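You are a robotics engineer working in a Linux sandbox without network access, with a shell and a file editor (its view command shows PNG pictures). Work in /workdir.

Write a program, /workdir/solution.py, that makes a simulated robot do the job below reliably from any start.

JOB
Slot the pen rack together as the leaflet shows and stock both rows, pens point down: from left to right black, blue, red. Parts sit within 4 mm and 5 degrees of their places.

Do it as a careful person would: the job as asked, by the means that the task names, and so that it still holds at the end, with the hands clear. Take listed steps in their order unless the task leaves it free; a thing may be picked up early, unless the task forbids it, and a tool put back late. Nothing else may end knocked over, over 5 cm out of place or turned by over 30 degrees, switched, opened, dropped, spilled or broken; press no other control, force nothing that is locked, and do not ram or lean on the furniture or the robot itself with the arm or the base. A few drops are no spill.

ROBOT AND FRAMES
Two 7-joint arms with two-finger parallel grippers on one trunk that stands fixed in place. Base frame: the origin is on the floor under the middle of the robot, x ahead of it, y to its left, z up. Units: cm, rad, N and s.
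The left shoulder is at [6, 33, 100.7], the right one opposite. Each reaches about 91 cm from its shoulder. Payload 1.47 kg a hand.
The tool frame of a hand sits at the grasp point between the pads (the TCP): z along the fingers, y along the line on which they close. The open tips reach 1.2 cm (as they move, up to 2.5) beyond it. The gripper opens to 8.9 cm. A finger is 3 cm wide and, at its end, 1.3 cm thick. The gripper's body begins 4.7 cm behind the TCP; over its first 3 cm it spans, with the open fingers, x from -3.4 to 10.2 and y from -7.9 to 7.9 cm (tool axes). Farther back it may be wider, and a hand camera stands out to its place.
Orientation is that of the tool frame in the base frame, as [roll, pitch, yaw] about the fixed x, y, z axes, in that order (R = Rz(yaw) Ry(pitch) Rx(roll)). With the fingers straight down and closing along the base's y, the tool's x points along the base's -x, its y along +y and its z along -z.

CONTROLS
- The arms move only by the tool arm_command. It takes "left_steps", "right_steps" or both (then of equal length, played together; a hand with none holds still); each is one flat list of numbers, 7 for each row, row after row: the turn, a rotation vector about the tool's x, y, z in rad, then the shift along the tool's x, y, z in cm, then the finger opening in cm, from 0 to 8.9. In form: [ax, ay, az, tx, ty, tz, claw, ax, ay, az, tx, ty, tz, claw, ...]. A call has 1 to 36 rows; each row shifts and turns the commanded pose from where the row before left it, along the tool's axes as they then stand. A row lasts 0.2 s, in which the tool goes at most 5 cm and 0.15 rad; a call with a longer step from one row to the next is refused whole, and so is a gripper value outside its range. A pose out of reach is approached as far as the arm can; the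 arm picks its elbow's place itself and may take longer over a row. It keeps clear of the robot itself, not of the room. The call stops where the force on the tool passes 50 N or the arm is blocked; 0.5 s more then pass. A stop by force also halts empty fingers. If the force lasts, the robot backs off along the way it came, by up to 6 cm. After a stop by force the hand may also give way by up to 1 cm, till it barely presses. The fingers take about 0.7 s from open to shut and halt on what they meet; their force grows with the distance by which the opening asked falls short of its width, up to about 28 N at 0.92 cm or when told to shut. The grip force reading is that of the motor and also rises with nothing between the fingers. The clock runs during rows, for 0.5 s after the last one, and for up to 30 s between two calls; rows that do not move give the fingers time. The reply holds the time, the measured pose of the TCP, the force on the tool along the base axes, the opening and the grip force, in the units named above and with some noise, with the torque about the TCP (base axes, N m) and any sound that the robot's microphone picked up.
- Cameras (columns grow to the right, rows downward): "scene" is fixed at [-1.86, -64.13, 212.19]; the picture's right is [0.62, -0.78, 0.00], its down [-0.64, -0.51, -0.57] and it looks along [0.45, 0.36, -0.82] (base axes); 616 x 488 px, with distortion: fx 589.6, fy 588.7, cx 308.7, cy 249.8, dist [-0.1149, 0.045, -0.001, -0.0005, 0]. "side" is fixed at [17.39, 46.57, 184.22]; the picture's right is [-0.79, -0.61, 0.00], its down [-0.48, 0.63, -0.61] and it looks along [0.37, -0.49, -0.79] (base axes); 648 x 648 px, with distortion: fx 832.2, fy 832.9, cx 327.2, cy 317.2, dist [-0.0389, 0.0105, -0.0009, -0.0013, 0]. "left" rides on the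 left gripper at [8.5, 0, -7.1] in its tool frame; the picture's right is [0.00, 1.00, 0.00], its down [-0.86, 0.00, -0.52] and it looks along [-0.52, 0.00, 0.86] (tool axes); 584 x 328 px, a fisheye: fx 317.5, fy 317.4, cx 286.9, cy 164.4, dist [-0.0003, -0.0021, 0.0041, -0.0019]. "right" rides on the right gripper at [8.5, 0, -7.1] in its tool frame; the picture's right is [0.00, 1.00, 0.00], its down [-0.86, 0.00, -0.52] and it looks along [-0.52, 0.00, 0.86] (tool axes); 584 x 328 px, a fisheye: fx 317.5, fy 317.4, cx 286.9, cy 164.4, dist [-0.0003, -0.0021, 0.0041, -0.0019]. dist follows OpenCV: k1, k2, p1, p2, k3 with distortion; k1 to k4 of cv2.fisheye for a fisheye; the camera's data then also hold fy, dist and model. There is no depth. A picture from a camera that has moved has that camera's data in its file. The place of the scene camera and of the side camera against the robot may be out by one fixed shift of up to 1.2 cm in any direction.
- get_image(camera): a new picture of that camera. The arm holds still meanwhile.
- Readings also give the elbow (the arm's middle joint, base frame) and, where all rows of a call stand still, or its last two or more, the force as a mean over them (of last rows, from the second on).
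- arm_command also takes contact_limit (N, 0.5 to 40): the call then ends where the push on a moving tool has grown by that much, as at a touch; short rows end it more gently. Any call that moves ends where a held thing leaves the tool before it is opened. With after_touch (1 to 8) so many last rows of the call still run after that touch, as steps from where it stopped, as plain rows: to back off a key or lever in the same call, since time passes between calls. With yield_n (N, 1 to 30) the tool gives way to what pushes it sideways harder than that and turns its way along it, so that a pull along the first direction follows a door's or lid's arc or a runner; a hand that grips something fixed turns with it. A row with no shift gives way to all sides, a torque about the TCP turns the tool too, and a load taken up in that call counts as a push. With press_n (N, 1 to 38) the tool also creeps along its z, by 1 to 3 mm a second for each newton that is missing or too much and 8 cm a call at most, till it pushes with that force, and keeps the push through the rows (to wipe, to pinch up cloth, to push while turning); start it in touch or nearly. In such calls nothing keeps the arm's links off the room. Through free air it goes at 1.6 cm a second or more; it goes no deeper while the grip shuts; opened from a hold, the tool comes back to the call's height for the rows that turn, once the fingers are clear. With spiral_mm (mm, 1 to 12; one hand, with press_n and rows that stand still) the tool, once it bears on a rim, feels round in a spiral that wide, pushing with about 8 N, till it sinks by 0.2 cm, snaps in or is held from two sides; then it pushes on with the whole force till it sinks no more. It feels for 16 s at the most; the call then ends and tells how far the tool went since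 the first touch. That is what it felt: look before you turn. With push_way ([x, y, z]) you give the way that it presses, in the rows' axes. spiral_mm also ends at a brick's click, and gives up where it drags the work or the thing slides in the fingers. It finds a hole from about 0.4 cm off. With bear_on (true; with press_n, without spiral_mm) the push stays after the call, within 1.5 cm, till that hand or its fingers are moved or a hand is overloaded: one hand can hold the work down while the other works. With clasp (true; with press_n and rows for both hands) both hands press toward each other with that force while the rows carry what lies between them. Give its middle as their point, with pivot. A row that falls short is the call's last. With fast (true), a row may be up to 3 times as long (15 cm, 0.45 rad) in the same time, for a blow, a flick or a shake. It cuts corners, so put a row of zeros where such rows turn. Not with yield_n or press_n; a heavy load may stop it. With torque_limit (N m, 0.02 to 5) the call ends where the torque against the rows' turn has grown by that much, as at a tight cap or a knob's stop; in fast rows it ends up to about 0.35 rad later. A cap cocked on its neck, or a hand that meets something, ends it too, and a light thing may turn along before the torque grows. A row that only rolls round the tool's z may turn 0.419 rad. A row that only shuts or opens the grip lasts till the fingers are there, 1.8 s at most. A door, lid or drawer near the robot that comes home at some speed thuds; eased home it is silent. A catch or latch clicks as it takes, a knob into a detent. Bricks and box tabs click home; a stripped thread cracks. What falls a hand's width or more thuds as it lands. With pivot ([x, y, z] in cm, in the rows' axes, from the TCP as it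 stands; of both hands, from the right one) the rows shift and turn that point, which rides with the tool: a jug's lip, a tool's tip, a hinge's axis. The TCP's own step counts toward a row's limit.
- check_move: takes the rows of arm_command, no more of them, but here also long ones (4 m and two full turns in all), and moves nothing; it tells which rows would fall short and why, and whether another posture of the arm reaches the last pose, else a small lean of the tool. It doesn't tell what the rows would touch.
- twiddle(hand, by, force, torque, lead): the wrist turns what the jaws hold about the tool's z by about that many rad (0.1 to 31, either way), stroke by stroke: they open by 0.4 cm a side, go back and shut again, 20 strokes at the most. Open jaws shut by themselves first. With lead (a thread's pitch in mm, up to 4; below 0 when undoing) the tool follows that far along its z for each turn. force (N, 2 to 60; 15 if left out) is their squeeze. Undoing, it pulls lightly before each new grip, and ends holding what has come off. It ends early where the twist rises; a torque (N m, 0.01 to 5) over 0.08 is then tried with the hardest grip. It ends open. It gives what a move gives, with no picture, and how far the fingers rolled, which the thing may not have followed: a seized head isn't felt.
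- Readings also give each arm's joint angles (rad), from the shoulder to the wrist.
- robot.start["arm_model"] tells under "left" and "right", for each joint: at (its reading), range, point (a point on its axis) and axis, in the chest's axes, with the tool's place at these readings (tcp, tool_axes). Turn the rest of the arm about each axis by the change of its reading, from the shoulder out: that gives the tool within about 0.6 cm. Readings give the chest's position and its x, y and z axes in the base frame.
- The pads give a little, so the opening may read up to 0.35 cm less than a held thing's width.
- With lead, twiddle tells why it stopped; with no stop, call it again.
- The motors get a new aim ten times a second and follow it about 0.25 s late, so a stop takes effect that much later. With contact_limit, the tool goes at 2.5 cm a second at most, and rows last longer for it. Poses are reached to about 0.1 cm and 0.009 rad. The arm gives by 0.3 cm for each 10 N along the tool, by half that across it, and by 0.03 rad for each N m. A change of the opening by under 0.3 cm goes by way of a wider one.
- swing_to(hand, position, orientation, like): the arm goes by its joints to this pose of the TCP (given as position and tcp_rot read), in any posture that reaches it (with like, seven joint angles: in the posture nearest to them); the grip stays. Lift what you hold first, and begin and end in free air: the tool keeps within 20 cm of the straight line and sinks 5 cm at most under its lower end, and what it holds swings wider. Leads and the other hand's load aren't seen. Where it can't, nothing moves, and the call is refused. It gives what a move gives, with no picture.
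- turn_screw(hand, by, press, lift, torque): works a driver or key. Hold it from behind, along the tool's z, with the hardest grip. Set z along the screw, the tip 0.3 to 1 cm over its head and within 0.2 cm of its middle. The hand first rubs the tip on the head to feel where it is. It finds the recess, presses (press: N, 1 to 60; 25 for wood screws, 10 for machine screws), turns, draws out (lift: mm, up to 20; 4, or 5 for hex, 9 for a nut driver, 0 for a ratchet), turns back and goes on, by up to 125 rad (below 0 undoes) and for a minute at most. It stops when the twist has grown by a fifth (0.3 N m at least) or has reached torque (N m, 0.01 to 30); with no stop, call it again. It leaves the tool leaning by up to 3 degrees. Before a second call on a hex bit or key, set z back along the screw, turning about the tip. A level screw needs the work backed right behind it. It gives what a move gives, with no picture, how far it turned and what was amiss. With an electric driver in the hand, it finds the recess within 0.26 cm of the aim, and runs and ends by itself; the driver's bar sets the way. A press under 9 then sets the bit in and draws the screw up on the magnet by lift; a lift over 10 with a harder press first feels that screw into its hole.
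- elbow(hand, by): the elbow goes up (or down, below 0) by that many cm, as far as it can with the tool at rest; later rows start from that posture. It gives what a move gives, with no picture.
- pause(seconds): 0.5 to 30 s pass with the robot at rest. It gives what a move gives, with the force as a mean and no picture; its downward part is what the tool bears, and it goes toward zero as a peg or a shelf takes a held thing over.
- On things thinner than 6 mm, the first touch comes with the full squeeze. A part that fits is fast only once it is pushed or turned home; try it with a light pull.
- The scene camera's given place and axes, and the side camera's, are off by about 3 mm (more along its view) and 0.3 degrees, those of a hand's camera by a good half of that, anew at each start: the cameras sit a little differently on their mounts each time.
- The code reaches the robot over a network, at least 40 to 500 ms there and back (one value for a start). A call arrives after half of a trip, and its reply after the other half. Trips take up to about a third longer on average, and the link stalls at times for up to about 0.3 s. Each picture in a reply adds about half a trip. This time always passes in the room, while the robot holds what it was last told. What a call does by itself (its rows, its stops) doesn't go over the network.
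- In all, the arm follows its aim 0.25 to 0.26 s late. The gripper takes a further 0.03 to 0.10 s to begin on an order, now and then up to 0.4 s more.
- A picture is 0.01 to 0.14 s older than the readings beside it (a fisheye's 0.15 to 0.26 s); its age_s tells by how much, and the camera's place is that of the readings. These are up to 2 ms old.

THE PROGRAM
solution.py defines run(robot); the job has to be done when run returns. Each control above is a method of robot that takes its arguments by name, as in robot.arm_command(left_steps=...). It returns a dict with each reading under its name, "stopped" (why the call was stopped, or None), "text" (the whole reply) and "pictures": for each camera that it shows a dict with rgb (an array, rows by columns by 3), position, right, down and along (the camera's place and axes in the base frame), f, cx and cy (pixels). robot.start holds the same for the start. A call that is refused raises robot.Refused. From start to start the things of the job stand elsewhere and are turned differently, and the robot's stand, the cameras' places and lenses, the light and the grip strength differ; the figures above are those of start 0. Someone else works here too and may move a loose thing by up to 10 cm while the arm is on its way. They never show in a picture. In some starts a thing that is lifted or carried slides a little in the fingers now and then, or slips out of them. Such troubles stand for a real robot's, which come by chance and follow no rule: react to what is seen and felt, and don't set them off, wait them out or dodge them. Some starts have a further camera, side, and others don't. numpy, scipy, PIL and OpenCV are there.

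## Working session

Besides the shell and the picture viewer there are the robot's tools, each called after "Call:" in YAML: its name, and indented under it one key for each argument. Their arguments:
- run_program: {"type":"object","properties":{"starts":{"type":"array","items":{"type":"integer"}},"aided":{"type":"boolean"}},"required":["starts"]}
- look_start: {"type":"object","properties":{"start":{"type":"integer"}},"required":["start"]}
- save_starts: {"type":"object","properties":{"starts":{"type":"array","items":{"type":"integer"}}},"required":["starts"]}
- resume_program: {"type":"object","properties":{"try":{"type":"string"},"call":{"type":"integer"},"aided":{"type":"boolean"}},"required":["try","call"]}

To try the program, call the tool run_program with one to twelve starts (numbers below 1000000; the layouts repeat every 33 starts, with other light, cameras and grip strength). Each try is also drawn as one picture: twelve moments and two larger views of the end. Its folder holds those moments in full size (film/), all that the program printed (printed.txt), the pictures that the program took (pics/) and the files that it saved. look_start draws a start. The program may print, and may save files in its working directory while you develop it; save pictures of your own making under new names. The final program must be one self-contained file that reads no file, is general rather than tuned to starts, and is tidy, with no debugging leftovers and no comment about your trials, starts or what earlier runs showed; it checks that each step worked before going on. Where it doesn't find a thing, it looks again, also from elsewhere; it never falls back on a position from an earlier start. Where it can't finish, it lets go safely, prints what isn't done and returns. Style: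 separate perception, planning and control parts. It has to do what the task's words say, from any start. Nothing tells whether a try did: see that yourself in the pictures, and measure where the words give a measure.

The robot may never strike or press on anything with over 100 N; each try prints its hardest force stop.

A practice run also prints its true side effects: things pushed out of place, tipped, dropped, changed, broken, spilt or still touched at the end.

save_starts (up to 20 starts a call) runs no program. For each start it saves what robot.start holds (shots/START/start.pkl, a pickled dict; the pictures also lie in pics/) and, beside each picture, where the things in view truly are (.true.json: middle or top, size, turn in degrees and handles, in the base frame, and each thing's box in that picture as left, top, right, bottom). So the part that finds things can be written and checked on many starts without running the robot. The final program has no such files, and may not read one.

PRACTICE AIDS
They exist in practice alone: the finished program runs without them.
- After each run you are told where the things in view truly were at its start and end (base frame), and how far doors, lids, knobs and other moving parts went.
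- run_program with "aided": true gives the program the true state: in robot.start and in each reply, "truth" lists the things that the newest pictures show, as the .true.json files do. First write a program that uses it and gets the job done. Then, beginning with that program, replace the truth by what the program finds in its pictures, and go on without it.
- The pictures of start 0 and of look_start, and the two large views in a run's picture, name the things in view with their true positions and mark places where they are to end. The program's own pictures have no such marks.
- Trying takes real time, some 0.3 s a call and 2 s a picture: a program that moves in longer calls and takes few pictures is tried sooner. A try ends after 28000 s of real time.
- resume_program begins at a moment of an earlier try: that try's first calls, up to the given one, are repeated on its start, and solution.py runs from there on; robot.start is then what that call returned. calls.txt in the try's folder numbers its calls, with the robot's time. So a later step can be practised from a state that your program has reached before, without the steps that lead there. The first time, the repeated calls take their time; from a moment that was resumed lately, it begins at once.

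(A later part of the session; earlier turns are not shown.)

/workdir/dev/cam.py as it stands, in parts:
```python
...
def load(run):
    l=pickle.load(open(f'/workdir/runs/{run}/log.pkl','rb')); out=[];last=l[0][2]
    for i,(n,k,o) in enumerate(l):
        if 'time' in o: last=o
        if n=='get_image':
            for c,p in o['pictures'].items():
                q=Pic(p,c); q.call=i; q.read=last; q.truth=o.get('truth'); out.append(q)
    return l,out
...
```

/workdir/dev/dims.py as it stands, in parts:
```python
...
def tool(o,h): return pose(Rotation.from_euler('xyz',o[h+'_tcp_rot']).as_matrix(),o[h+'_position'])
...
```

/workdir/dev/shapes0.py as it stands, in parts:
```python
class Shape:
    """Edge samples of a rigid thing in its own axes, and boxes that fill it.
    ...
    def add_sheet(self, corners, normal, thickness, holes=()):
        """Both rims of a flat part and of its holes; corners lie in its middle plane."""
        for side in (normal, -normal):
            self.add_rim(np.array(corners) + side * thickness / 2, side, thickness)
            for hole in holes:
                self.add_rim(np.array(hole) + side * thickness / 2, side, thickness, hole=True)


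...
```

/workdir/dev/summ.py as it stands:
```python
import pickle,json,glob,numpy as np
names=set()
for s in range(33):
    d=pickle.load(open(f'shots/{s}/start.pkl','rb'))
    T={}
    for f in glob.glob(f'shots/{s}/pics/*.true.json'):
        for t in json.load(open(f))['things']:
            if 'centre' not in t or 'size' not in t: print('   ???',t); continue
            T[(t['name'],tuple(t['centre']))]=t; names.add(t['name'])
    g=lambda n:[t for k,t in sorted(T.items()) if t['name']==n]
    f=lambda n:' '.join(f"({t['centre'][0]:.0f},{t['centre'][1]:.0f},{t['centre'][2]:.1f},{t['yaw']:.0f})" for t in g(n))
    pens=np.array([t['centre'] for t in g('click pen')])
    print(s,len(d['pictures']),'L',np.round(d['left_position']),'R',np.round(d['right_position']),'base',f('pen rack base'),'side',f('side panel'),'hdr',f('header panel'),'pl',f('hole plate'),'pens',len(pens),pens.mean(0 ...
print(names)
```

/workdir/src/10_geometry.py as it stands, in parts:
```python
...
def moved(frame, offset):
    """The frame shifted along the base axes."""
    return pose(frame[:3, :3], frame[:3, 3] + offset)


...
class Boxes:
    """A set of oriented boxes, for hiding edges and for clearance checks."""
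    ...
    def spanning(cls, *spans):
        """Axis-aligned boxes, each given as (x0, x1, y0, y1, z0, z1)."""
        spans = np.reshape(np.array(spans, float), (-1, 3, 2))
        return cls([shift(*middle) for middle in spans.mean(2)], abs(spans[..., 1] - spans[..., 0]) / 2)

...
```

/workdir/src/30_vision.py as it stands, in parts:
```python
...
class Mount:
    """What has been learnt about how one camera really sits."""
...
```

```bash
cd /workdir; cat src/30_vision.py dev/shapes0.py dev/lib0.py dev/dims.py
```

```text
# ======================================================================
# Perception: pictures and model fitting
# ======================================================================

class Mount:
    """What has been learnt about how one camera really sits."""

    def __init__(self):
        self.error = np.eye(4)


class View:
    """One picture with its lens, its pose and what of the robot stood in the way."""

    def __init__(self, picture, mount, given=None, robot_boxes=None):
        self.rgb = np.asarray(picture["rgb"])
        self.smooth = cv2.GaussianBlur(self.rgb.astype(np.float32), (0, 0), 0.6)
        self.mount = mount
        self.given = camera_pose(picture) if given is None else given
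        self.robot_boxes = Boxes() if robot_boxes is None else robot_boxes
        self.focal = np.array([picture["f"], picture.get("fy", picture["f"])])
        self.centre = np.array([picture["cx"], picture["cy"]])
        self.fisheye = picture.get("model") == "fisheye"
        self.dist = np.concatenate([np.ravel(picture.get("dist", [])), np.zeros(5)])

    @property
    def pose(self):
        return self.given @ self.mount.error

    @property
    def eye(self):
        return self.pose[:3, 3]

    def project(self, points):
        frame, k = self.pose, self.dist
        local = (points - frame[:3, 3]) @ frame[:3, :3]
        x, y, z = local[..., 0], local[..., 1], local[..., 2]
        if self.fisheye:
            radius = np.hypot(x, y) + 1e-12
            angle = np.minimum(np.arctan2(radius, z), 1.4)
            a2 = angle * angle
            scale = angle * (1 + a2 * (k[0] + a2 * (k[1] + a2 * (k[2] + a2 * k[3])))) / radius
            u, v = x * scale, y * scale
        else:
            x, y = x / np.maximum(z, 1e-3), y / np.maximum(z, 1e-3)
            r2 = np.minimum(x * x + y * y, 1.0)
            scale = 1 + r2 * (k[0] + r2 * (k[1] + r2 * k[4]))
            u = x * scale + 2 * k[2] * x * y + k[3] * (r2 + 2 * x * x)
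            v = y * scale + k[2] * (r2 + 2 * y * y) + 2 * k[3] * x * y
        return np.stack([u, v], -1) * self.focal + self.centre

    def inside(self, pixels, margin=3):
        rows, columns = self.rgb.shape[:2]
        return ((pixels >= margin) & (pixels <= np.array([columns, rows]) - 1 - margin)).all(-1)

    def sees(self, points, boxes):
        """Which points lie in the picture with nothing before them."""
        result = self.inside(self.project(points))
        blocked = Boxes.joined([boxes, self.robot_boxes])
        result[result] = ~blocked.hides(points[result], self.eye)
        return result

    def colours(self, pixels):
        """Colours at an array of pixel positions of shape (n, m, 2)."""
        return cv2.remap(self.smooth, pixels.astype(np.float32), None, cv2.INTER_LINEAR,
                         borderMode=cv2.BORDER_REPLICATE)


def camera_pose(picture):
    axes = np.column_stack([picture["right"], picture["down"], picture["along"]])
    return pose(Rotation.from_matrix(axes).as_matrix(), picture["position"])


class Shape:
    """Edge samples of a rigid thing in its own axes, and boxes that fill it.

    Each sample has the direction of its edge, the normals of the broad and of the narrow face
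    that meet there, and the way across the narrow face to the edge on its other side.
    """

    def __init__(self, boxes, spacing=0.45):
        self.boxes, self.spacing = boxes, spacing
        self.points, self.along, self.broad, self.narrow, self.across = (np.zeros((0, 3)) for _ in range(5))

    def add_edge(self, a, b, broad, narrow, depth):
        a, b = np.array(a, float), np.array(b, float)
        length = np.linalg.norm(b - a)
        end = min(0.25, length / 2)
        count = COUNT(max(1, int((length - 2 * end) / self.spacing) + 1))
        spots = np.linspace(end, length - end, count) if count > 1 else np.array([length / 2])
        direction = (b - a) / length
        self.points = np.vstack([self.points, a + spots[:, None] * direction])
        for name, value in (("along", direction), ("broad", broad), ("narrow", narrow),
                            ("across", -depth * np.asarray(broad))):
            setattr(self, name, np.vstack([getattr(self, name), np.tile(value, (count, 1))]))

    def add_rim(self, corners, normal, depth, hole=False):
        """A closed outline on a broad face; its walls reach depth behind that face."""
        corners = np.array(corners, float)
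        following = np.roll(corners, -1, 0)
        sense = np.sign(np.cross(corners, following).sum(0) @ normal) * (-1 if hole else 1)
        for a, b in zip(corners, following):
            self.add_edge(a, b, normal, sense * np.cross(unit(b - a), normal), depth)

    def add_block(self, x0, x1, y0, y1, z0, z1):
        """Top rim and upright edges of a block."""
        corners = rectangle(x0, x1, y0, y1, z1)
        self.add_rim(corners, Z, z1 - z0)
        for x, y, _ in corners:
            self.add_edge((x, y, z0), (x, y, z1), X * np.sign(2 * x - x0 - x1), Y * np.sign(2 * y - y0 - y1), x1 - x0)

    def add_sheet(self, corners, normal, thickness, holes=()):
        """Both rims of a flat part and of its holes; corners lie in its middle plane."""
        for side in (normal, -normal):
            self.add_rim(np.array(corners) + side * thickness / 2, side, thickness)
            for hole in holes:
                self.add_rim(np.array(hole) + side * thickness / 2, side, thickness, hole=True)


def rectangle(x0, x1, y0, y1, z):
    return [(x0, y0, z), (x1, y0, z), (x1, y1, z), (x0, y1, z)]


def centred(x, y, length, width, z):
    return rectangle(x - length / 2, x + length / 2, y - width / 2, y + width / 2, z)
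import math,pickle,sys,cv2,numpy as np
from scipy.spatial.transform import Rotation
np.set_printoptions(precision=3,suppress=True,linewidth=170)
exec(open('/workdir/src/10_geometry.py').read())
COUNT=lambda n:n
exec(open('/workdir/dev/shapes0.py').read())
exec(open('/workdir/dev/lib0.py').read()); exec(open('/workdir/src/30_vision.py').read())
from scipy.optimize import least_squares
CAM=pose(Rotation.from_matrix(np.array([[0,1,0],[-.8563,0,-.5165],[-.5165,0,.8563]]).T).as_matrix(),[8.5,0,-7.1])
def tip(g): return np.interp(g,[0,2,4.5,6.5,8.9],[2.44,2.5,2.34,1.98,1.24])
def hand_boxes(g):
    t=tip(g);h=g/2
    return Boxes.spanning(*[b for s in(1,-1) for b in((-1.75,1.75,s*(h-.1),s*(h+1.5),t-5,t+.2),(-1.3,1.3,s*h,s*(h+3.2),t-8,t-3.3),(-1.3,1.3,s*4,s*8.1,-9,-4))],(-3.6,3.6,-5.2,5.2,-25,-4.5))
def tool(o,h): return pose(Rotation.from_euler('xyz',o[h+'_tcp_rot']).as_matrix(),o[h+'_position'])
def load(run,M):
    l=pickle.load(open(f'/workdir/runs/{run}/log.pkl','rb')); out=[];last=l[0][2]
    for i,(n,k,o) in enumerate(l):
        if 'time' in o: last=o
        if n=='get_image':
            for c,p in o['pictures'].items():
                v=View(p,M.get(c,Mount()),None,Boxes.joined(hand_boxes(last[h+'_finger_gap']).placed(tool(last,h)) for h in('left','right'))); v.name=c; v.read=last; v.truth=o.get('truth'); out.append(v)
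    return out
def measure(v,sh,T,occ,reach):
    P=apply(T,sh.points); R=T[:3,:3]; ray=unit(v.eye-P)
    fb=(sh.broad@R.T*ray).sum(1); fn=(sh.narrow@R.T*ray).sum(1)
    ok=(fb>0.0)|(fn>0.0); ok[ok]=v.sees(P[ok],occ); i=np.flatnonzero(ok); P=P[i]
    u=v.project(P); t=v.project(P+.05*sh.along[i]@R.T)-u; sc=np.linalg.norm(t,axis=1)/.05; t=unit(t); n=t[:,::-1]*[1,-1]
    w=abs(((v.project(P+sh.across[i]@R.T)-u)*n).sum(1))*(fn[i]>0)
    keep=((w<.6)|(w>4))&(sc>4)
    i,u,t,n=i[keep],u[keep],t[keep],n[keep]
    if len(i)==0: return None
    s=np.arange(-reach-1,reach+1.01,.25)
    prof=sum(v.colours(u[:,None]+s[None,:,None]*n[:,None]+k*t[:,None]) for k in(-1,0,1))/3
    g=(prof[:,4:]-prof[:,:-4]); m=np.linalg.norm(g,axis=2); s=s[2:-2]
    pk=(m[:,1:-1]>=m[:,2:])&(m[:,1:-1]>m[:,:-2])&(m[:,1:-1]>14)
    sc=np.where(pk,m[:,1:-1]**.5*np.exp(-.5*(s[1:-1]/reach*1.5)**2),0); j=sc.argmax(1)+1; r=np.arange(len(i)); f=sc.max(1)>0
    wt=np.exp(-.5*((s[None]-s[j][:,None])/1.0)**2)*m**2; off=(wt*s).sum(1)/np.maximum(wt.sum(1),1e-9); off=s[j]+(off-s[j])*2
    pol=np.sign(g[r,j].sum(1))
    return i[f],(u+off[:,None]*n)[f],n[f],pol[f]
def draw(v,sh,T,m,scale=3):
    im=cv2.resize(v.rgb[...,::-1].copy(),None,fx=scale,fy=scale,interpolation=cv2.INTER_CUBIC)
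    u=v.project(apply(T,sh.points[m[0]]))
    for a,b in zip(u,m[1]):
        cv2.circle(im,tuple(((a+.5)*scale-.5).round().astype(int)),1,(0,0,255),-1);cv2.circle(im,tuple(((b+.5)*scale-.5).round().astype(int)),1,(0,255,0),-1)
    return im
def solve(build,par,items,M,freecam=True,world=False,psig=10):
    """items: list of [T, views]"""
    global COUNT
    cnt=[]
    def rec(n): cnt.append(n); return n
    COUNT=rec; build(par)
    def mk(p):
        global COUNT
        it=iter(cnt); COUNT=lambda n:next(it); return build(p)
    names=list(par); cams=list(M); G={id(v):v.given.copy() for _,vs in items for v in vs}
    x=np.r_[[par[n] for n in names],0,np.zeros(6*len(items)),np.concatenate([as_twist(M[c].error) for c in cams]),np.zeros(3)]; x0=x.copy(); k=len(names)
    def unpack(x):
        sh=mk(dict(zip(names,x[:k]))); Ts=[it[0]@as_frame(x[k+1+6*j:k+7+6*j]) for j,it in enumerate(items)]
        o=k+1+6*len(items)
        for j,c in enumerate(cams): M[c].error=as_frame(x[o+6*j:o+6*j+6])
        for _,vs in items:
            for v in vs:
                if v.name=='left': v.given=moved(G[id(v)],x[-3:])
        return sh,Ts
    for reach in(6,4,2.5,2,2):
        sh,Ts=unpack(x); ms=[[measure(v,sh,T,sh.boxes.placed(T),reach) for v in it[1]] for T,it in zip(Ts,items)]
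        def res(x,split=False):
            sh,Ts=unpack(x); out=[]
            for T,it,mm in zip(Ts,items,ms):
                for v,m in zip(it[1],mm):
                    if m is not None: out.append(((v.project(apply(T,sh.points[m[0]]))-m[1])*m[2]).sum(1)-x[k]*m[3])
            if split: return out
            o=k+1+6*len(items)
            return np.concatenate(out+[(x[:k]-x0[:k])*1,x[k+1:o]/psig,(x[o:-3]-x0[o:-3])*(.1 if freecam else 1e3),x[-3:]*(.1 if world else 1e3)])
        x=least_squares(res,x,loss='soft_l1',f_scale=.3,max_nfev=8,x_scale='jac').x
    sh,Ts=unpack(x)
    print({n:round(float(a),3) for n,a in zip(names,x)},'bias',round(x[k],3),'left world',x[-3:])
    for T in Ts: print(' pose',T[:3,3],Rotation.from_matrix(T[:3,:3]).as_euler('xyz',degrees=True))
    if freecam:
        for c in cams: t=as_twist(M[c].error); print(' cam',c,t[:3],np.degrees(t[3:]))
    print(' med res',[round(float(np.median(abs(r))),2) for r in res(x,True)])
    COUNT=lambda n:n
    return sh,Ts,ms
def base(p):
    s=Shape(Boxes.spanning((-p['hx'],p['hx'],-p['hy'],p['hy'],0,1.8),(p['s0'],p['s1'],-p['sy'],p['sy'],0,1.8+p['sh'])))
    s.add_block(-p['hx'],p['hx'],-p['hy'],p['hy'],0,1.8); s.add_block(p['s0'],p['s1'],-p['sy'],p['sy'],1.8,1.8+p['sh'])
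    for y in(-1,1): s.add_rim(centred(p['gx'],y*p['gy'],p['gl'],p['gw'],1.8),Z,1.2,True)
    for y in(-1,0,1):
        s.add_rim(centred(p['x1'],y*p['py'],p['pw'],p['pw'],1.8),Z,.8,True); s.add_rim(centred(p['x2'],y*p['py'],p['pw'],p['pw'],1.8+p['sh']),Z,.8,True)
    return s
if __name__=='__main__':
    M={'left':Mount(),'right':Mount()}; V=load('006_start1',M)
    par=dict(hx=7.5,hy=8.5,s0=-.5,s1=3.9,sy=5.6,sh=3.6,gx=0,gy=6.6,gl=13,gw=.62,x1=-3.9,x2=1.6,py=3.6,pw=1.48)
    vs=V[:8]+V[18:24]
    sh,Ts,ms=solve(base,par,[[shift(61.05,2,74),vs]],M,world=True)
    print([ (v.given[:3,3]-(tool(v.read,v.name)@CAM)[:3,3]).round(2) for v in vs[:3]+vs[-3:]])
    pickle.dump({c:M[c].error for c in M},open('/workdir/v/mount1.pkl','wb'))
    cv2.imwrite('/workdir/v/a.png',np.vstack([draw(vs[i],sh,Ts[0],ms[0][i])[50:900,300:1500] for i in(1,9)]))
```

```bash
cd /workdir; cat dev/kin.py dev/harness.py dev/e3.py dev/cam.py; python3 dev/summ.py
```

```text
import numpy as np
from scipy.spatial.transform import Rotation as Rot
def rotv(v): return Rot.from_rotvec(v).as_matrix()
def logr(R): return Rot.from_matrix(R).as_rotvec()
def pose(R,p):
    T=np.eye(4); T[:3,:3]=R; T[:3,3]=p; return T
def inv(T): return pose(T[:3,:3].T,-T[:3,:3].T@T[:3,3])
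def unit(v): v=np.asarray(v,float); return v/np.linalg.norm(v)
def rod(a,t):
    K=np.array([[0,-a[2],a[1]],[a[2],0,-a[0]],[-a[1],a[0],0]])
    return np.eye(3)+np.sin(t)*K+(1-np.cos(t))*K@K
class Kin:
    def __init__(s,start,side):
        m=start['arm_model'][side]; c=np.array(start['chest position'])
        s.at=np.array(m['at']); s.rng=np.array(m['range']); s.pt=np.array(m['point'])+c
        s.ax=np.array([unit(a) for a in m['axis']])
        s.T0=pose(Rot.from_matrix(np.array(m['tool_axes']).T).as_matrix(),np.array(m['tcp'])+c)
    def fk(s,q):
        R=np.eye(3);p=np.zeros(3);P=[];A=[]
        for i in range(7):
            P.append(R@s.pt[i]+p);A.append(R@s.ax[i])
            r=rod(s.ax[i],q[i]-s.at[i]); p=p+R@(s.pt[i]-r@s.pt[i]); R=R@r
        return pose(R,p)@s.T0,np.array(P),np.array(A)
    def ik(s,T,q,it=150,pull=0.1):
        q=np.array(q,float)
        for k in range(it):
            C,P,A=s.fk(q)
            e=np.r_[(T[:3,3]-C[:3,3])/30,logr(T[:3,:3]@C[:3,:3].T)]
            J=np.vstack([np.cross(A,C[:3,3]-P).T/30,A.T])
            Ji=J.T@np.linalg.inv(J@J.T+1e-3*np.eye(6))
            n=np.zeros(7); n[2]=-q[2]*pull*(k<it-30)
            dq=Ji@e+(np.eye(7)-Ji@J)@n
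            dq*=min(1,0.3/max(1e-9,abs(dq).max()))
            q+=dq; q[3]=max(q[3],0.45)
            q[[0,2,4,6]]=(q[[0,2,4,6]]+np.pi)%(2*np.pi)-np.pi
            q[[1,3,5]]=np.clip(q[[1,3,5]],s.rng[[1,3,5],0],s.rng[[1,3,5],1])
        return q,np.linalg.norm(e[:3])*30,np.linalg.norm(e[3:])
CAM=pose(np.array([[0,1,0],[-.8561,0,-.5167],[-.5167,0,.8561]]).T,[8.53,0,-7.11])
def view(pos,target,down):
    z=unit(np.subtract(target,pos)); y=unit(down-z*np.dot(down,z)); x=np.cross(y,z)
    T=pose(np.c_[x,y,z],pos)@inv(CAM); T[:3,:3]=Rot.from_matrix(T[:3,:3]).as_matrix(); return T
def tool(p,z,x):
    z=unit(z); x=unit(x-z*np.dot(x,z)); return pose(np.c_[x,np.cross(z,x),z],p)
import pickle,time
class Log:
    """records every call and reply"""
    def __init__(s,r): s.r=r; s.start=r.start; s.Refused=r.Refused; s.log=[('start',{},r.start)]
    def __getattr__(s,n):
        def f(**k):
            try: o=getattr(s.r,n)(**k)
            except s.r.Refused as e:
                s.log.append((n,k,{'refused':str(e)})); raise
            s.log.append((n,k,o)); return o
        return f
    def save(s): pickle.dump(s.log,open('log.pkl','wb'))
class Arm:
    def __init__(s,r,side):
        s.r=r;s.side=side;s.kin=Kin(r.start,side);s.take(r.start);s.gap=min(8.9,r.start[side+'_finger_gap'])
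    def take(s,o):
        s.o=o; s.T=pose(Rot.from_euler('xyz',o[s.side+'_tcp_rot']).as_matrix(),o[s.side+'_position']); s.q=np.array(o[s.side+'_joint angles']); return o
    def rows(s,A,B,gap,v=4.,w=.13):
        d=inv(A)@B; r=logr(d[:3,:3]); n=max(1,int(np.ceil(max(np.linalg.norm(d[:3,3])/v,np.linalg.norm(r)/w))))
        out=[];prev=np.eye(4)
        for i in range(1,n+1):
            c=pose(rotv(r*i/n),d[:3,3]*i/n); st=inv(prev)@c; prev=c
            out.append([*logr(st[:3,:3]),*st[:3,3],gap])
        return out
    def send(s,rows,**k):
        for i in range(0,len(rows),36):
            o=s.take(s.r.arm_command(**{s.side+'_steps':[float(x) for r in rows[i:i+36] for x in r]},**k))
            if o['stopped']: print('stopped',o['stopped']); break
        return o
    def go(s,B,gap=None,v=4.,w=.13,**k):
        if gap is not None: s.gap=gap
        o=s.send(s.rows(s.T,B,s.gap,v,w),**k)
        print(s.side,'go',B[:3,3].round(2),'err',(s.T[:3,3]-B[:3,3]).round(2),logr(s.T[:3,:3]@B[:3,:3].T).round(3),'q',s.q.round(2),'t',o['time'],list(o['pictures']))
        return o
    def shift(s,d,**k):
        B=s.T.copy();B[:3,3]+=d;return s.go(B,**k)
    def grip(s,g):
        s.gap=g; o=s.send([[0]*6+[g]]); print('grip',g,o[s.side+'_finger_gap'],o[s.side+'_finger_force'],o['time']); return o
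    def swing(s,B,like=None):
        k={} if like is None else {'like':[float(x) for x in like]}
        o=s.take(s.r.swing_to(hand=s.side,position=B[:3,3].tolist(),orientation=Rot.from_matrix(B[:3,:3]).as_euler('xyz').tolist(),**k))
        print(s.side,'swing',(s.T[:3,3]-B[:3,3]).round(2),s.q.round(2),o['time'],o['stopped']); return o
    def pic(s,cam=None):
        return s.r.get_image(camera=cam or s.side)
X,Y,Z=np.eye(3)
def lean(p,x,tilt=0,roll=0):
    """fingers down, tool x toward azimuth x (deg); tilt about tool y (fingers swing toward +x), roll about tool x"""
    a=np.radians(x); T=tool(p,-Z,np.array([np.cos(a),np.sin(a),0]))
    T[:3,:3]=T[:3,:3]@rotv([0,np.radians(tilt),0])@rotv([np.radians(roll),0,0]); return T
def aim(target,dist,x,tilt=0,roll=0):
    T=lean([0,0,0],x,tilt,roll); C=T@CAM; T[:3,3]=np.array(target)-C[:3,2]*dist-C[:3,3]; return T
def settle(a,B,n=1):
    for i in range(n):
        o=a.take(a.r.pause(seconds=0.5)); print('    settle',(a.T[:3,3]-B[:3,3]).round(3),logr(a.T[:3,:3]@B[:3,:3].T).round(4),o[a.side+'_contact_force'])
def body(r):
    L,R=Arm(r,'left'),Arm(r,'right')
    L.shift([0,0,8]); L.go(pose(L.T[:3,:3],[50,30,108]))
    L.swing(tool([62,14,98],-Z,X),[0.2,0.4,0,1.6,0,1.4,0.2])
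    R.swing(tool([62,-36,98],-Z,X),[0,0.4,0,1.6,0,1.4,0])
    def step(row,n,**k):
        print('step',row,k)
        for i in range(n):
            o=r.arm_command(left_steps=row+[8.9],right_steps=row+[8.9],**k)
            print(o['time'],o['left_position'],o['left_tcp_rot'],o['right_position'],o['right_tcp_rot'])
    step([0,0,0,0,0,0],1)
    step([0,0,0,.025,0,0],12)
    step([0,0,0,0,.025,0],12)
    step([0,0,0,0,0,.025],8)
    step([0,0,0,0,0,.5],6)
    step([0,0,.002,0,0,0],10)
    step([.002,0,0,0,0,0],6)
def run(robot):
    r=Log(robot); np.set_printoptions(precision=3,suppress=True,linewidth=150)
    try: body(r)
    finally: r.save()
import sys; sys.path.insert(0,'/workdir/dev')
from kin import *
import cv2,pickle
np.set_printoptions(precision=3,suppress=True,linewidth=170)
class Pic:
    def __init__(s,p,name=None):
        s.name=name; s.rgb=p['rgb']; R=Rot.from_matrix(np.c_[p['right'],p['down'],p['along']]).as_matrix()
        s.T=pose(R,p['position']); s.f=np.array([p['f'],p.get('fy',p['f'])]); s.c=np.array([p['cx'],p['cy']]); s.k=np.array(p['dist']); s.fish=p['model']=='fisheye'
    def proj(s,P,T=None):
        T=s.T if T is None else T
        Q=(P-T[:3,3])@T[:3,:3]; k=s.k
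        if s.fish:
            r=np.hypot(Q[...,0],Q[...,1])+1e-12; t=np.arctan2(r,Q[...,2]); t2=t*t
            u=Q[...,:2]*(t*(1+t2*(k[0]+t2*(k[1]+t2*(k[2]+t2*k[3]))))/r)[...,None]
        else:
            x,y=Q[...,0]/Q[...,2],Q[...,1]/Q[...,2]; r2=x*x+y*y; g=1+r2*(k[0]+r2*(k[1]+r2*k[4]))
            u=np.stack([x*g+2*k[2]*x*y+k[3]*(r2+2*x*x),y*g+k[2]*(r2+2*y*y)+2*k[3]*x*y],-1)
        return u*s.f+s.c
def ortho(pic,o,a,b,ra,rb,res=40,T=None,grid=True,gain=1):
    A=np.arange(ra[0],ra[1],1/res);B=np.arange(rb[1],rb[0],-1/res)
    P=np.array(o,float)+A[None,:,None]*np.array(a)+B[:,None,None]*np.array(b)
    u=pic.proj(P,T).astype(np.float32)
    im=cv2.remap(np.ascontiguousarray(pic.rgb[...,::-1]),u[...,0],u[...,1],cv2.INTER_CUBIC)
    if gain!=1: im=(255*(im/255.)**(1/gain)).astype(np.uint8)
    if grid:
        for x in range(int(np.ceil(ra[0])),int(ra[1])+1):
            for y in range(int(np.ceil(rb[0])),int(rb[1])+1):
                cv2.drawMarker(im,(int(round((x-ra[0])*res)),int(round((rb[1]-y)*res))),(0,0,255),0,7,1)
            cv2.putText(im,str(x),(int((x-ra[0])*res)-5,12),0,.4,(0,255,255),1)
        for y in range(int(np.ceil(rb[0])),int(rb[1])+1): cv2.putText(im,str(y),(2,int((rb[1]-y)*res)+4),0,.4,(0,255,255),1)
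    return im
def load(run):
    l=pickle.load(open(f'/workdir/runs/{run}/log.pkl','rb')); out=[];last=l[0][2]
    for i,(n,k,o) in enumerate(l):
        if 'time' in o: last=o
        if n=='get_image':
            for c,p in o['pictures'].items():
                q=Pic(p,c); q.call=i; q.read=last; q.truth=o.get('truth'); out.append(q)
    return l,out
X,Y,Z=np.eye(3)
0 4 L [ 38.  57. 109.] R [ 32. -64. 110.] base  side (63,18,80.8,-18) (68,17,80.8,162) hdr (72,16,80.8,-108) pl (79,-14,75.4,-98) (85,-14,75.4,-98) pens 6 [ 65.4 -33.9  81.7] shelf [[38.0, 60.0]]
1 4 L [ 43.  26. 108.] R [ 46. -66. 106.] base (61,2,76.7,-90) side (57,27,80.8,0) (62,27,80.8,-180) hdr (66,27,80.8,-90) pl (73,-3,75.4,-94) (79,-4,75.4,-94) pens 6 [ 58.3 -18.4  81.7] shelf []
2 4 L [ 47.  24. 101.] R [ 35. -60. 102.] base (61,2,76.7,-90) side (66,24,80.8,-2) (70,24,80.8,178) hdr (75,23,80.8,-92) pl (74,-1,75.4,-96) (81,-2,75.4,-96) pens 6 [ 58.2 -23.8  81.7] shelf []
3 4 L [ 45.  66. 100.] R [ 34. -62. 105.] base  side (60,19,80.8,-8) (64,18,80.8,172) hdr (69,18,80.8,-98) pl (75,-7,75.4,-83) (82,-6,75.4,-83) pens 6 [ 67.  -25.2  81.7] shelf [[33.0, 65.0]]
4 4 L [ 41.  21. 107.] R [ 38. -57. 109.] base (66,7,76.7,-90) side (61,28,80.8,19) (65,30,80.8,-161) hdr (69,32,80.8,-71) pl (82,1,75.4,-71) (87,3,75.4,-71) pens 6 [ 65.2 -16.   81.7] shelf []
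5 4 L [ 29.  66. 105.] R [ 40. -53. 109.] base  side (61,35,80.8,8) (66,36,80.8,-172) hdr (71,36,80.8,-82) pl (83,18,75.4,-76) (89,19,75.4,-76) pens 6 [62.9 -6.2 81.7] shelf [[38.0, 80.0]]
6 4 L [47. 26. 99.] R [ 38. -56. 107.] base (66,7,76.7,-90) side (64,31,80.8,-20) (68,30,80.8,160) hdr (73,28,80.8,-110) pl (80,-3,75.4,-90) (86,-3,75.4,-90) pens 6 [ 67.6 -11.8  81.7] shelf []
   ??? {'name': 'arm sleeve pack', 'centre': [37.9, 65.1, 97.6], 'corners': [[31.9, 77.5, 97.2], [29.6, 54.0, 97.2], [43.8, 52.6, 97.2], [46.2, 76.1, 97.2]], 'top_z': 99.0, 'box': [-9, 168, 83, 248]}
   ??? {'name': 'arm sleeve pack', 'centre': [37.9, 65.1, 97.6], 'corners': [[31.9, 77.5, 97.2], [29.6, 54.0, 97.2], [43.8, 52.6, 97.2], [46.2, 76.1, 97.2]], 'top_z': 99.0}
   ??? {'name': 'arm sleeve pack', 'centre': [37.9, 65.1, 97.6], 'corners': [[31.9, 77.5, 97.2], [29.6, 54.0, 97.2], [43.8, 52.6, 97.2], [46.2, 76.1, 97.2]], 'top_z': 99.0}
   ??? {'name': 'arm sleeve pack', 'centre': [37.9, 65.1, 97.6], 'corners': [[31.9, 77.5, 97.2], [29.6, 54.0, 97.2], [43.8, 52.6, 97.2], [46.2, 76.1, 97.2]], 'top_z': 99.0, 'box': [94, 109, 603, 335]}
7 4 L [ 35.  61. 100.] R [ 44. -22. 108.] base  side (62,24,80.8,25) (66,26,80.8,-155) hdr (71,28,80.8,-65) pl (78,-3,75.4,-91) (84,-3,75.4,-91) pens 6 [ 70.7 -21.2  81.7] shelf [[22.0, 65.0]]
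8 4 L [ 35.  61. 108.] R [ 36. -60. 108.] base  side (67,25,80.8,-7) (72,24,80.8,173) hdr (77,24,80.8,-97) pl (76,-6,75.4,-87) (83,-6,75.4,-87) pens 6 [ 67.3 -22.6  81.7] shelf [[33.0, 70.0]]
9 4 L [ 47.  34. 105.] R [ 41. -53. 109.] base (61,12,76.7,-90) side (55,39,80.8,6) (59,40,80.8,-174) hdr (64,40,80.8,-84) pl (77,22,75.4,-102) (83,21,75.4,-102) pens 6 [ 66.9 -10.1  81.7] shelf []
10 4 L [ 33.  63. 107.] R [ 38. -58. 110.] base  side (65,30,80.8,9) (70,30,80.8,-171) hdr (75,31,80.8,-81) pl (81,5,75.4,-95) (87,4,75.4,-95) pens 6 [ 68.1 -16.8  81.7] shelf [[38.0, 70.0]]
11 4 L [ 46.  66. 108.] R [ 34. -62. 100.] base  side (63,18,80.8,13) (67,19,80.8,-167) hdr (72,20,80.8,-77) pl (82,-16,75.4,-60) (87,-13,75.4,-60) pens 6 [ 68.7 -25.6  81.7] shelf [[38.0, 60.0]]
12 4 L [ 41.  22. 110.] R [ 47. -64. 104.] base (61,7,76.7,-90) side (58,29,80.8,27) (62,31,80.8,-153) hdr (66,33,80.8,-63) pl (73,7,75.4,-89) (79,8,75.4,-89) pens 6 [ 63.8 -18.2  81.7] shelf []
   ??? {'name': 'arm sleeve pack', 'centre': [33.0, 65.0, 97.6], 'corners': [[27.2, 77.5, 97.2], [24.8, 54.0, 97.2], [38.8, 52.6, 97.2], [41.4, 76.0, 97.1]], 'top_z': 99.0, 'box': [10, 14, 99, 112]}
   ??? {'name': 'arm sleeve pack', 'centre': [33.0, 65.0, 97.6], 'corners': [[27.2, 77.5, 97.2], [24.8, 54.0, 97.2], [38.8, 52.6, 97.2], [41.4, 76.0, 97.1]], 'top_z': 99.0}
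   ??? {'name': 'arm sleeve pack', 'centre': [33.0, 65.0, 97.6], 'corners': [[27.2, 77.5, 97.2], [24.8, 54.0, 97.2], [38.8, 52.6, 97.2], [41.4, 76.0, 97.1]], 'top_z': 99.0}
   ??? {'name': 'arm sleeve pack', 'centre': [33.0, 65.0, 97.6], 'corners': [[27.2, 77.5, 97.2], [24.8, 54.0, 97.2], [38.8, 52.6, 97.2], [41.4, 76.0, 97.1]], 'top_z': 99.0, 'box': [80, -46, 627, 278]}
13 4 L [ 35.  60. 100.] R [ 43. -17. 108.] base (61,-3,76.7,-90) side (56,24,80.8,-14) (61,23,80.8,166) hdr (66,22,80.8,-104) pl (76,-7,75.4,-88) (82,-7,75.4,-88) pens 6 [ 63.1 -21.1  81.7] shelf [[17.0, 65.0]]
14 4 L [ 42.  19. 104.] R [ 45. -67. 105.] base (61,2,76.7,-90) side (54,22,80.8,0) (59,22,80.8,-180) hdr (64,22,80.8,-90) pl (75,8,75.4,-98) (81,7,75.4,-98) pens 6 [ 67.5 -19.8  81.7] shelf []
15 4 L [ 35.  61. 108.] R [ 44. -67.  99.] base  side (58,22,80.8,27) (62,24,80.8,-153) hdr (66,26,80.8,-63) pl (74,-0,75.4,-93) (80,-0,75.4,-93) pens 6 [ 63.6 -22.1  81.7] shelf [[33.0, 70.0]]
16 4 L [ 38.  58. 109.] R [ 33. -63. 100.] base  side (65,16,80.8,-3) (70,16,80.8,177) hdr (75,15,80.8,-93) pl (72,-5,75.4,-90) (79,-5,75.4,-90) pens 6 [ 62.3 -26.3  81.7] shelf [[33.0, 60.0]]
17 4 L [ 39.  25. 109.] R [ 41. -53. 106.] base (61,12,76.7,-90) side (52,39,80.8,4) (57,39,80.8,-176) hdr (62,40,80.8,-86) pl (73,14,75.4,-84) (80,15,75.4,-84) pens 6 [ 57.6 -10.2  81.7] shelf []
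18 4 L [ 33.  63. 106.] R [ 47. -65. 103.] base  side (63,26,80.8,25) (67,28,80.8,-155) hdr (71,30,80.8,-65) pl (76,-3,75.4,-83) (82,-2,75.4,-83) pens 6 [ 63.6 -15.7  81.7] shelf [[33.0, 70.0]]
19 4 L [ 45.  67. 101.] R [ 34. -61. 103.] base  side (62,18,80.8,5) (67,18,80.8,-175) hdr (72,19,80.8,-85) pl (75,-3,75.4,-100) (81,-4,75.4,-100) pens 6 [ 66.  -22.8  81.7] shelf [[33.0, 65.0]]
20 4 L [ 41.  21. 106.] R [ 38. -57. 109.] base (61,7,76.7,-90) side (56,28,80.8,2) (60,28,80.8,-178) hdr (65,28,80.8,-88) pl (76,10,75.4,-102) (82,8,75.4,-102) pens 6 [ 68.2 -13.2  81.7] shelf []
21 4 L [57. 24. 99.] R [ 41. -22. 104.] base (66,-3,76.7,-90) side (63,26,80.8,-37) (67,23,80.8,143) hdr (70,20,80.8,-127) pl (80,-1,75.4,-89) (86,-1,75.4,-89) pens 6 [ 70.8 -25.4  81.7] shelf []
22 4 L [ 37.  28. 108.] R [ 48. -62. 104.] base  side (66,28,80.8,21) (70,30,80.8,-159) hdr (74,32,80.8,-69) pl (78,4,75.4,-92) (84,4,75.4,-92) pens 6 [61.5 -9.8 81.7] shelf []
23 4 L [ 37.  58. 109.] R [ 33. -63. 105.] base  side (60,19,80.8,-9) (64,18,80.8,171) hdr (69,17,80.8,-99) pl (76,-12,75.4,-92) (82,-12,75.4,-92) pens 6 [ 63.  -29.1  81.7] shelf [[33.0, 65.0]]
24 4 L [ 35.  61. 109.] R [ 44. -68. 102.] base  side (65,22,80.8,38) (69,25,80.8,-142) hdr (72,28,80.8,-52) pl (79,-9,75.4,-79) (85,-8,75.4,-79) pens 6 [ 62.6 -22.   81.7] shelf [[38.0, 65.0]]
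25 4 L [ 42.  20. 108.] R [ 46. -65. 102.] base (61,2,76.7,-90) side (62,27,80.8,22) (66,29,80.8,-158) hdr (70,31,80.8,-68) pl (74,-1,75.4,-84) (80,-1,75.4,-84) pens 6 [ 64.5 -19.4  81.7] shelf []
26 4 L [ 38.  58. 109.] R [ 48. -23. 101.] base (61,-8,76.7,-90) side (68,16,80.8,23) (72,17,80.8,-157) hdr (77,19,80.8,-67) pl (74,-9,75.4,-90) (80,-9,75.4,-90) pens 6 [ 57.2 -27.8  81.7] shelf [[33.0, 60.0]]
27 4 L [ 37.  58. 107.] R [ 33. -62. 100.] base  side (63,14,80.8,36) (67,17,80.8,-144) hdr (71,20,80.8,-54) pl (77,-9,75.4,-72) (83,-7,75.4,-72) pens 6 [ 66.7 -26.6  81.7] shelf [[33.0, 60.0]]
28 4 L [ 38.  26. 110.] R [ 50. -60. 103.] base (61,12,76.7,-90) side (58,37,80.8,-25) (63,35,80.8,155) hdr (67,33,80.8,-115) pl (74,9,75.4,-100) (80,8,75.4,-100) pens 6 [ 57.9 -11.2  81.7] shelf []
   ??? {'name': 'arm sleeve pack', 'centre': [37.8, 65.0, 97.6], 'corners': [[32.0, 77.5, 97.2], [29.6, 54.0, 97.2], [43.7, 52.6, 97.2], [46.2, 76.0, 97.2]], 'top_z': 99.1, 'box': [312, 36, 426, 113]}
   ??? {'name': 'arm sleeve pack', 'centre': [37.8, 65.0, 97.6], 'corners': [[32.0, 77.5, 97.2], [29.6, 54.0, 97.2], [43.7, 52.6, 97.2], [46.2, 76.0, 97.2]], 'top_z': 99.1, 'box': [64, 49, 138, 120]}
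   ??? {'name': 'arm sleeve pack', 'centre': [37.8, 65.0, 97.6], 'corners': [[32.0, 77.5, 97.2], [29.6, 54.0, 97.2], [43.7, 52.6, 97.2], [46.2, 76.0, 97.2]], 'top_z': 99.1}
   ??? {'name': 'arm sleeve pack', 'centre': [37.8, 65.0, 97.6], 'corners': [[32.0, 77.5, 97.2], [29.6, 54.0, 97.2], [43.7, 52.6, 97.2], [46.2, 76.0, 97.2]], 'top_z': 99.1, 'box': [-70, -120, 611, 231]}
29 4 L [44. 68. 99.] R [ 43. -16. 106.] base (66,-3,76.7,-90) side (61,23,80.8,20) (65,25,80.8,-160) hdr (70,26,80.8,-70) pl (80,2,75.4,-104) (86,1,75.4,-104) pens 6 [ 71.4 -25.3  81.7] shelf [[22.0, 65.0]]
30 4 L [ 34.  62. 109.] R [ 45. -66. 102.] base  side (54,25,80.8,-2) (58,25,80.8,178) hdr (63,24,80.8,-92) pl (74,2,75.4,-86) (80,3,75.4,-86) pens 6 [ 63.4 -19.3  81.7] shelf [[33.0, 70.0]]
31 4 L [ 56.  33. 100.] R [ 45. -67. 100.] base (61,2,76.7,-90) side (68,30,80.8,-27) (72,28,80.8,153) hdr (76,26,80.8,-117) pl (75,-5,75.4,-95) (81,-5,75.4,-95) pens 6 [ 60.4 -24.   81.7] shelf [[33.0, 70.0]]
32 4 L [ 37.  58. 107.] R [ 52. -31. 102.] base (61,-8,76.7,-90) side (58,20,80.8,-10) (63,19,80.8,170) hdr (68,18,80.8,-100) pl (75,-5,75.4,-96) (82,-6,75.4,-96) pens 6 [ 55.4 -27.7  81.7] shelf [[33.0, 60.0]]
{'arm sleeve pack', 'date bag', 'header panel', 'panel holder', 'pen block', 'side panel', 'plate rest', 'pen rack base', 'hole plate', 'click pen'}
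```

View /workdir/start0/pics/000_scene.png

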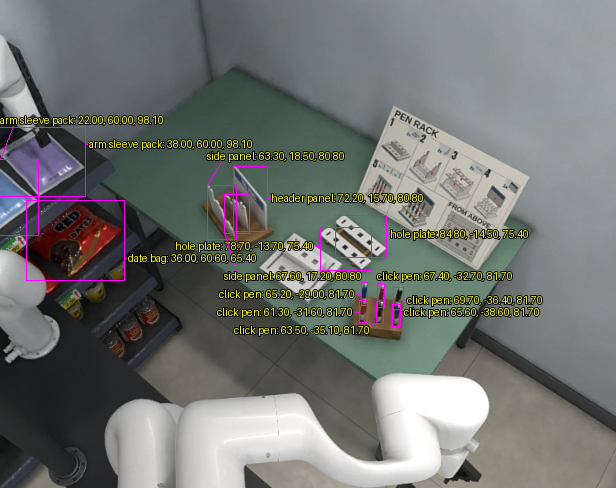

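```bash
cd /workdir; ls runs/006_start1 runs/006_start1/* | head -80; ls shots/1 shots/1/pics; cat shots/1/pics/*scene.true.json | head -c 5000
```

```text
runs/006_start1/calls.txt
runs/006_start1/film.png
runs/006_start1/log.pkl
runs/006_start1/printed.txt
runs/006_start1/solution.py

runs/006_start1:
calls.txt
film
film.png
log.pkl
pics
printed.txt
solution.py

runs/006_start1/film:
00_0s.png
01_18s.png
02_41s.png
03_59s.png
04_77s.png
05_93s.png
06_120s.png
07_142s.png
08_172s.png
09_203s.png
10_253s.png
11_296s.png

runs/006_start1/pics:
000_left.json
000_left.png
000_right.json
000_right.png
000_scene.json
000_scene.png
000_side.json
000_side.png
054_left.json
054_left.png
059_left.json
059_left.png
064_left.json
064_left.png
069_left.json
069_left.png
074_left.json
074_left.png
079_left.json
079_left.png
084_left.json
084_left.png
089_left.json
089_left.png
096_left.json
096_left.png
109_left.json
109_left.png
113_left.json
113_left.png
116_left.json
116_left.png
120_left.json
120_left.png
125_right.json
125_right.png
129_right.json
129_right.png
134_right.json
134_right.png
138_right.json
138_right.png
153_left.json
153_left.png
157_right.json
157_right.png
162_right.json
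162_right.png
166_right.json
166_right.png
shots/1:
pics
start.pkl

shots/1/pics:
000_left.json
000_left.png
000_left.true.json
000_right.json
000_right.png
000_right.true.json
000_scene.json
000_scene.png
000_scene.true.json
000_side.json
000_side.png
000_side.true.json
{"time_s": 0.0, "things": [{"name": "side panel", "centre": [57.1, 26.6, 80.8], "size": [0.5, 12.9, 12.4], "yaw": 0.0, "tilt": 0, "foot_top_z": [74.6, 87.0], "box": [244, 203, 269, 259]}, {"name": "hole plate", "centre": [72.9, -3.1, 75.4], "size": [16.6, 3.8, 0.5], "yaw": -94.0, "tilt": 0, "foot_top_z": [75.2, 75.7], "box": [340, 270, 383, 317]}, {"name": "side panel", "centre": [61.6, 26.6, 80.8], "size": [0.5, 12.9, 12.4], "yaw": -180.0, "tilt": 0, "foot_top_z": [74.6, 87.0], "box": [261, 217, 283, 254]}, {"name": "hole plate", "centre": [79.1, -3.5, 75.4], "size": [16.6, 3.8, 0.5], "yaw": -94.0, "tilt": 0, "foot_top_z": [75.2, 75.7], "box": [360, 262, 404, 308]}, {"name": "header panel", "centre": [66.5, 26.6, 80.8], "size": [17.6, 0.5, 12.5], "yaw": -90.0, "tilt": 3, "foot_top_z": [74.6, 87.1], "box": [271, 189, 303, 253]}, {"name": "click pen", "centre": [57.8, -13.7, 81.7], "size": [1.3, 1.1, 14.2], "yaw": -115.0, "tilt": 0, "foot_top_z": [74.6, 88.8], "box": [333, 306, 338, 336]}, {"name": "click pen", "centre": [56.2, -17.5, 81.7], "size": [1.3, 1.1, 14.2], "yaw": -45.0, "tilt": 0, "foot_top_z": [74.6, 88.8], "box": [334, 321, 341, 350]}, {"name": "click pen", "centre": [54.5, -21.1, 81.7], "size": [1.3, 1.1, 14.2], "yaw": 25.0, "tilt": 0, "foot_top_z": [74.6, 88.8], "box": [337, 336, 343, 364]}, {"name": "click pen", "centre": [62.2, -15.5, 81.7], "size": [1.3, 1.1, 14.2], "yaw": 95.0, "tilt": 0, "foot_top_z": [74.6, 88.8], "box": [352, 305, 359, 335]}, {"name": "click pen", "centre": [60.3, -19.4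, 81.7], "size": [1.3, 1.1, 14.2], "yaw": 165.0, "tilt": 0, "foot_top_z": [74.6, 88.8], "box": [355, 319, 361, 348]}, {"name": "click pen", "centre": [58.6, -23.3, 81.7], "size": [1.3, 1.1, 14.2], "yaw": -125.0, "tilt": 0, "foot_top_z": [74.6, 88.8], "box": [358, 334, 364, 363]}, {"name": "panel holder", "centre": [61.6, 26.6, 75.0], "size": [20.0, 12.5, 2.0], "yaw": -90.0, "tilt": 0, "foot_top_z": [74.0, 76.0], "box": [237, 215, 308, 274]}, {"name": "pen rack base", "centre": [61.0, 2.0, 76.7], "size": [17.0, 15.1, 5.4], "yaw": -90.0, "tilt": 0, "foot_top_z": [74.0, 79.4], "box": [273, 265, 354, 328]}]}
```

```bash
cd /workdir; cat > /tmp/a.py <<'E'
exec(open('/workdir/dev/cam.py').read())
l,P=load('005_start1')
ims=[cv2.resize(P[i].rgb[...,::-1],None,fx=1.5,fy=1.5,interpolation=cv2.INTER_CUBIC) for i in (11,12,18,19)]
cv2.imwrite('v/a.png',np.vstack([np.hstack(ims[:2]),np.hstack(ims[2:])]))
E
python3 /tmp/a.py
```

```text
(no output)
```

View /workdir/v/a.png

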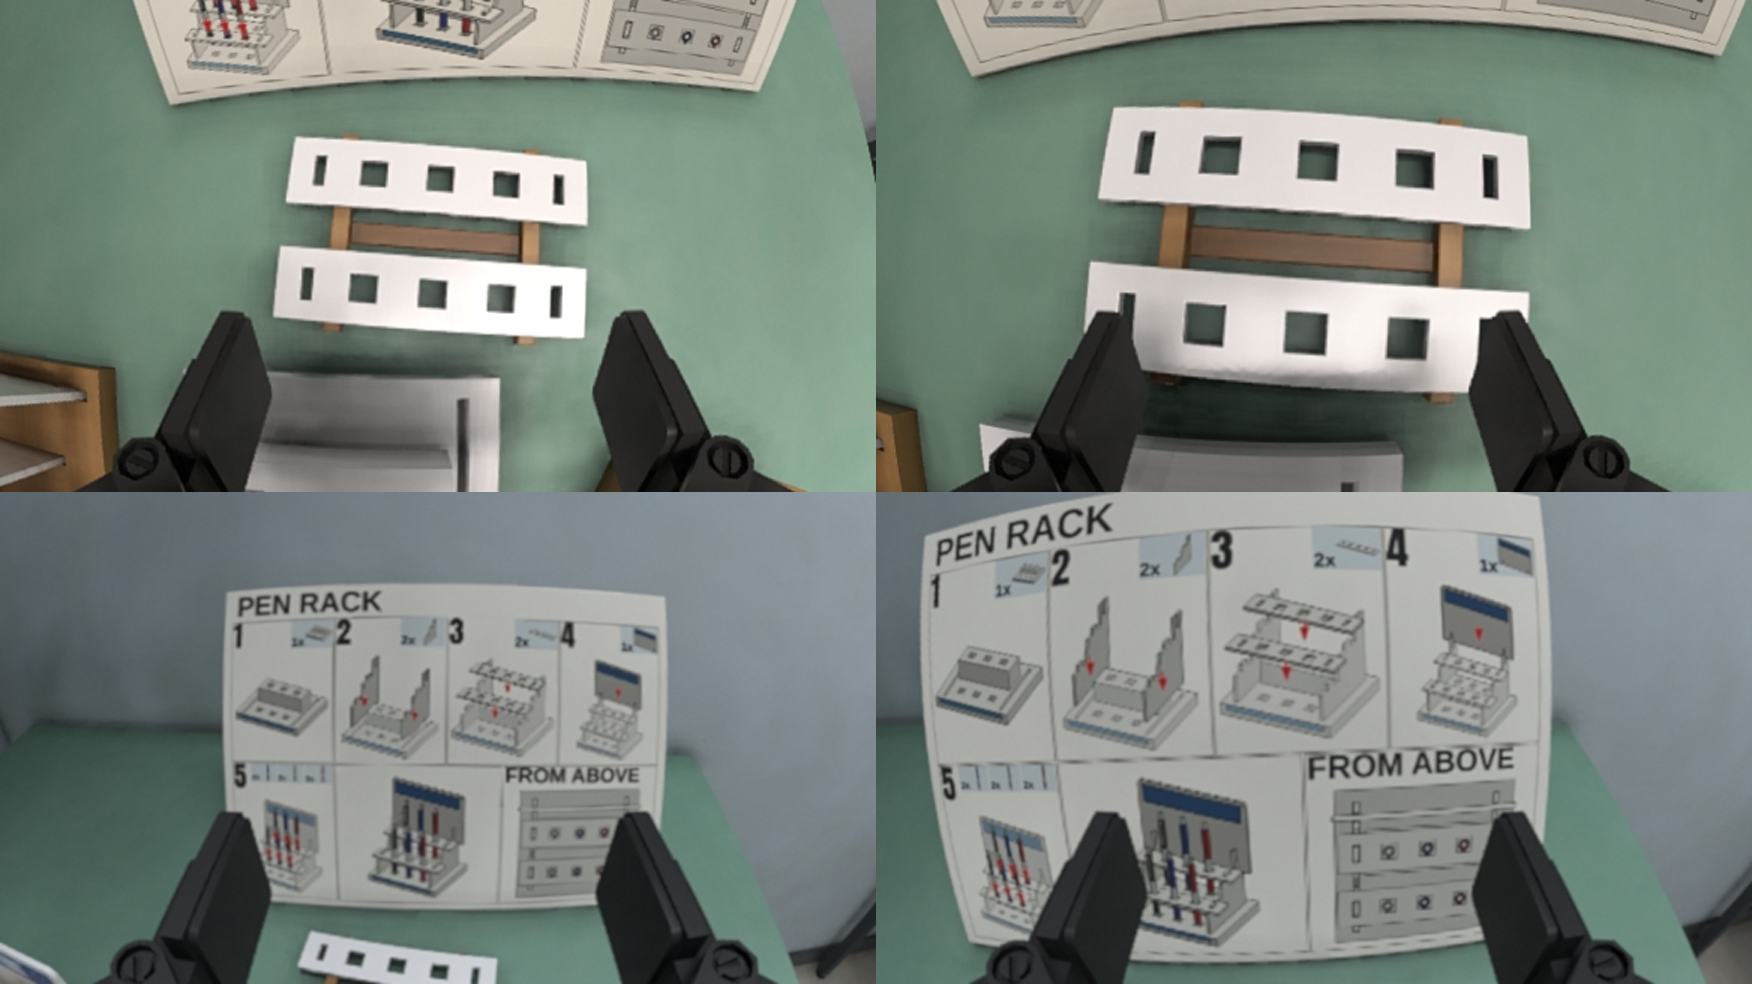

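```bash
cd /workdir; cat > dev/dims2.py <<'E'
__name__='x'
exec(open('/workdir/dev/dims.py').read())
M={'left':Mount(),'right':Mount()}
e=pickle.load(open('v/mount1.pkl','rb'))
for c in M: M[c].error=e[c]
V=load('006_start1',M); W=load('005_start1',M)
for v in V+W:
    if v.name=='left': v.given=moved(v.given,[.02,.12,-.015])
def side(p):
    o=[(-6.45,0),(6.45,0),(6.45,p['top']),(p['n1'],p['top']),(p['n1'],p['nz']),(p['n0'],p['nz']),(p['n0'],p['top']),(p['f0'],p['top']),(p['f0'],p['z2']),(p['b1'],p['z2']),(p['b1'],p['t2']),(p['b0'],p['t2']),(p['b0'],p['z2']),(p['s1'],p['z2']),(p['s0'],p['z1']),(p['a1'],p['z1']),(p['a1'],p['t1']),(p['a0'],p['t1']),(p['a0'],p['z1']),(-6.45,p['z1'])]
    s=Shape(Boxes.spanning((-6.45,6.45,-.25,.25,0,p['z1']),(p['s1'],6.45,-.25,.25,0,p['z2'])),.25)
    s.add_sheet([(x,0,z) for x,z in o],Y,.5); return s
print([t for t in V[13].truth if 'side' in t['name']]); print(tool(V[13].read,'left'))
print([t for t in V[27].truth if 'head' in t['name']]); print(tool(V[27].read,'left'))
ims=[cv2.resize(V[i].rgb[...,::-1],None,fx=1.5,fy=1.5,interpolation=cv2.INTER_CUBIC) for i in (13,14,15,16,27,28)]
cv2.imwrite('v/a.png',np.vstack([np.hstack(ims[:2]),np.hstack(ims[2:4]),np.hstack(ims[4:])]))
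E
python3 dev/dims2.py
```

```text
[{'name': 'side panel', 'centre': [60.1, 9.0, 90.0], 'size': [0.5, 12.9, 12.4], 'yaw': -90.0, 'tilt': 0, 'foot_top_z': [83.8, 96.2]}, {'name': 'side panel', 'centre': [63.1, 25.2, 80.8], 'size': [0.5, 12.9, 12.4], 'yaw': -177.0, 'tilt': 7, 'foot_top_z': [74.6, 87.0]}]
[[ 1.    -0.     0.002 61.12 ]
 [ 0.    -1.    -0.002  8.98 ]
 [ 0.002  0.002 -1.    92.05 ]
 [ 0.     0.     0.     1.   ]]
[{'name': 'header panel', 'centre': [62.6, 8.9, 90.1], 'size': [17.6, 0.5, 12.5], 'yaw': -180.0, 'tilt': 0, 'foot_top_z': [83.8, 96.4]}]
[[ 1.     0.004  0.005 61.04 ]
 [ 0.004 -1.    -0.002  8.91 ]
 [ 0.005  0.002 -1.    96.02 ]
 [ 0.     0.     0.     1.   ]]
```

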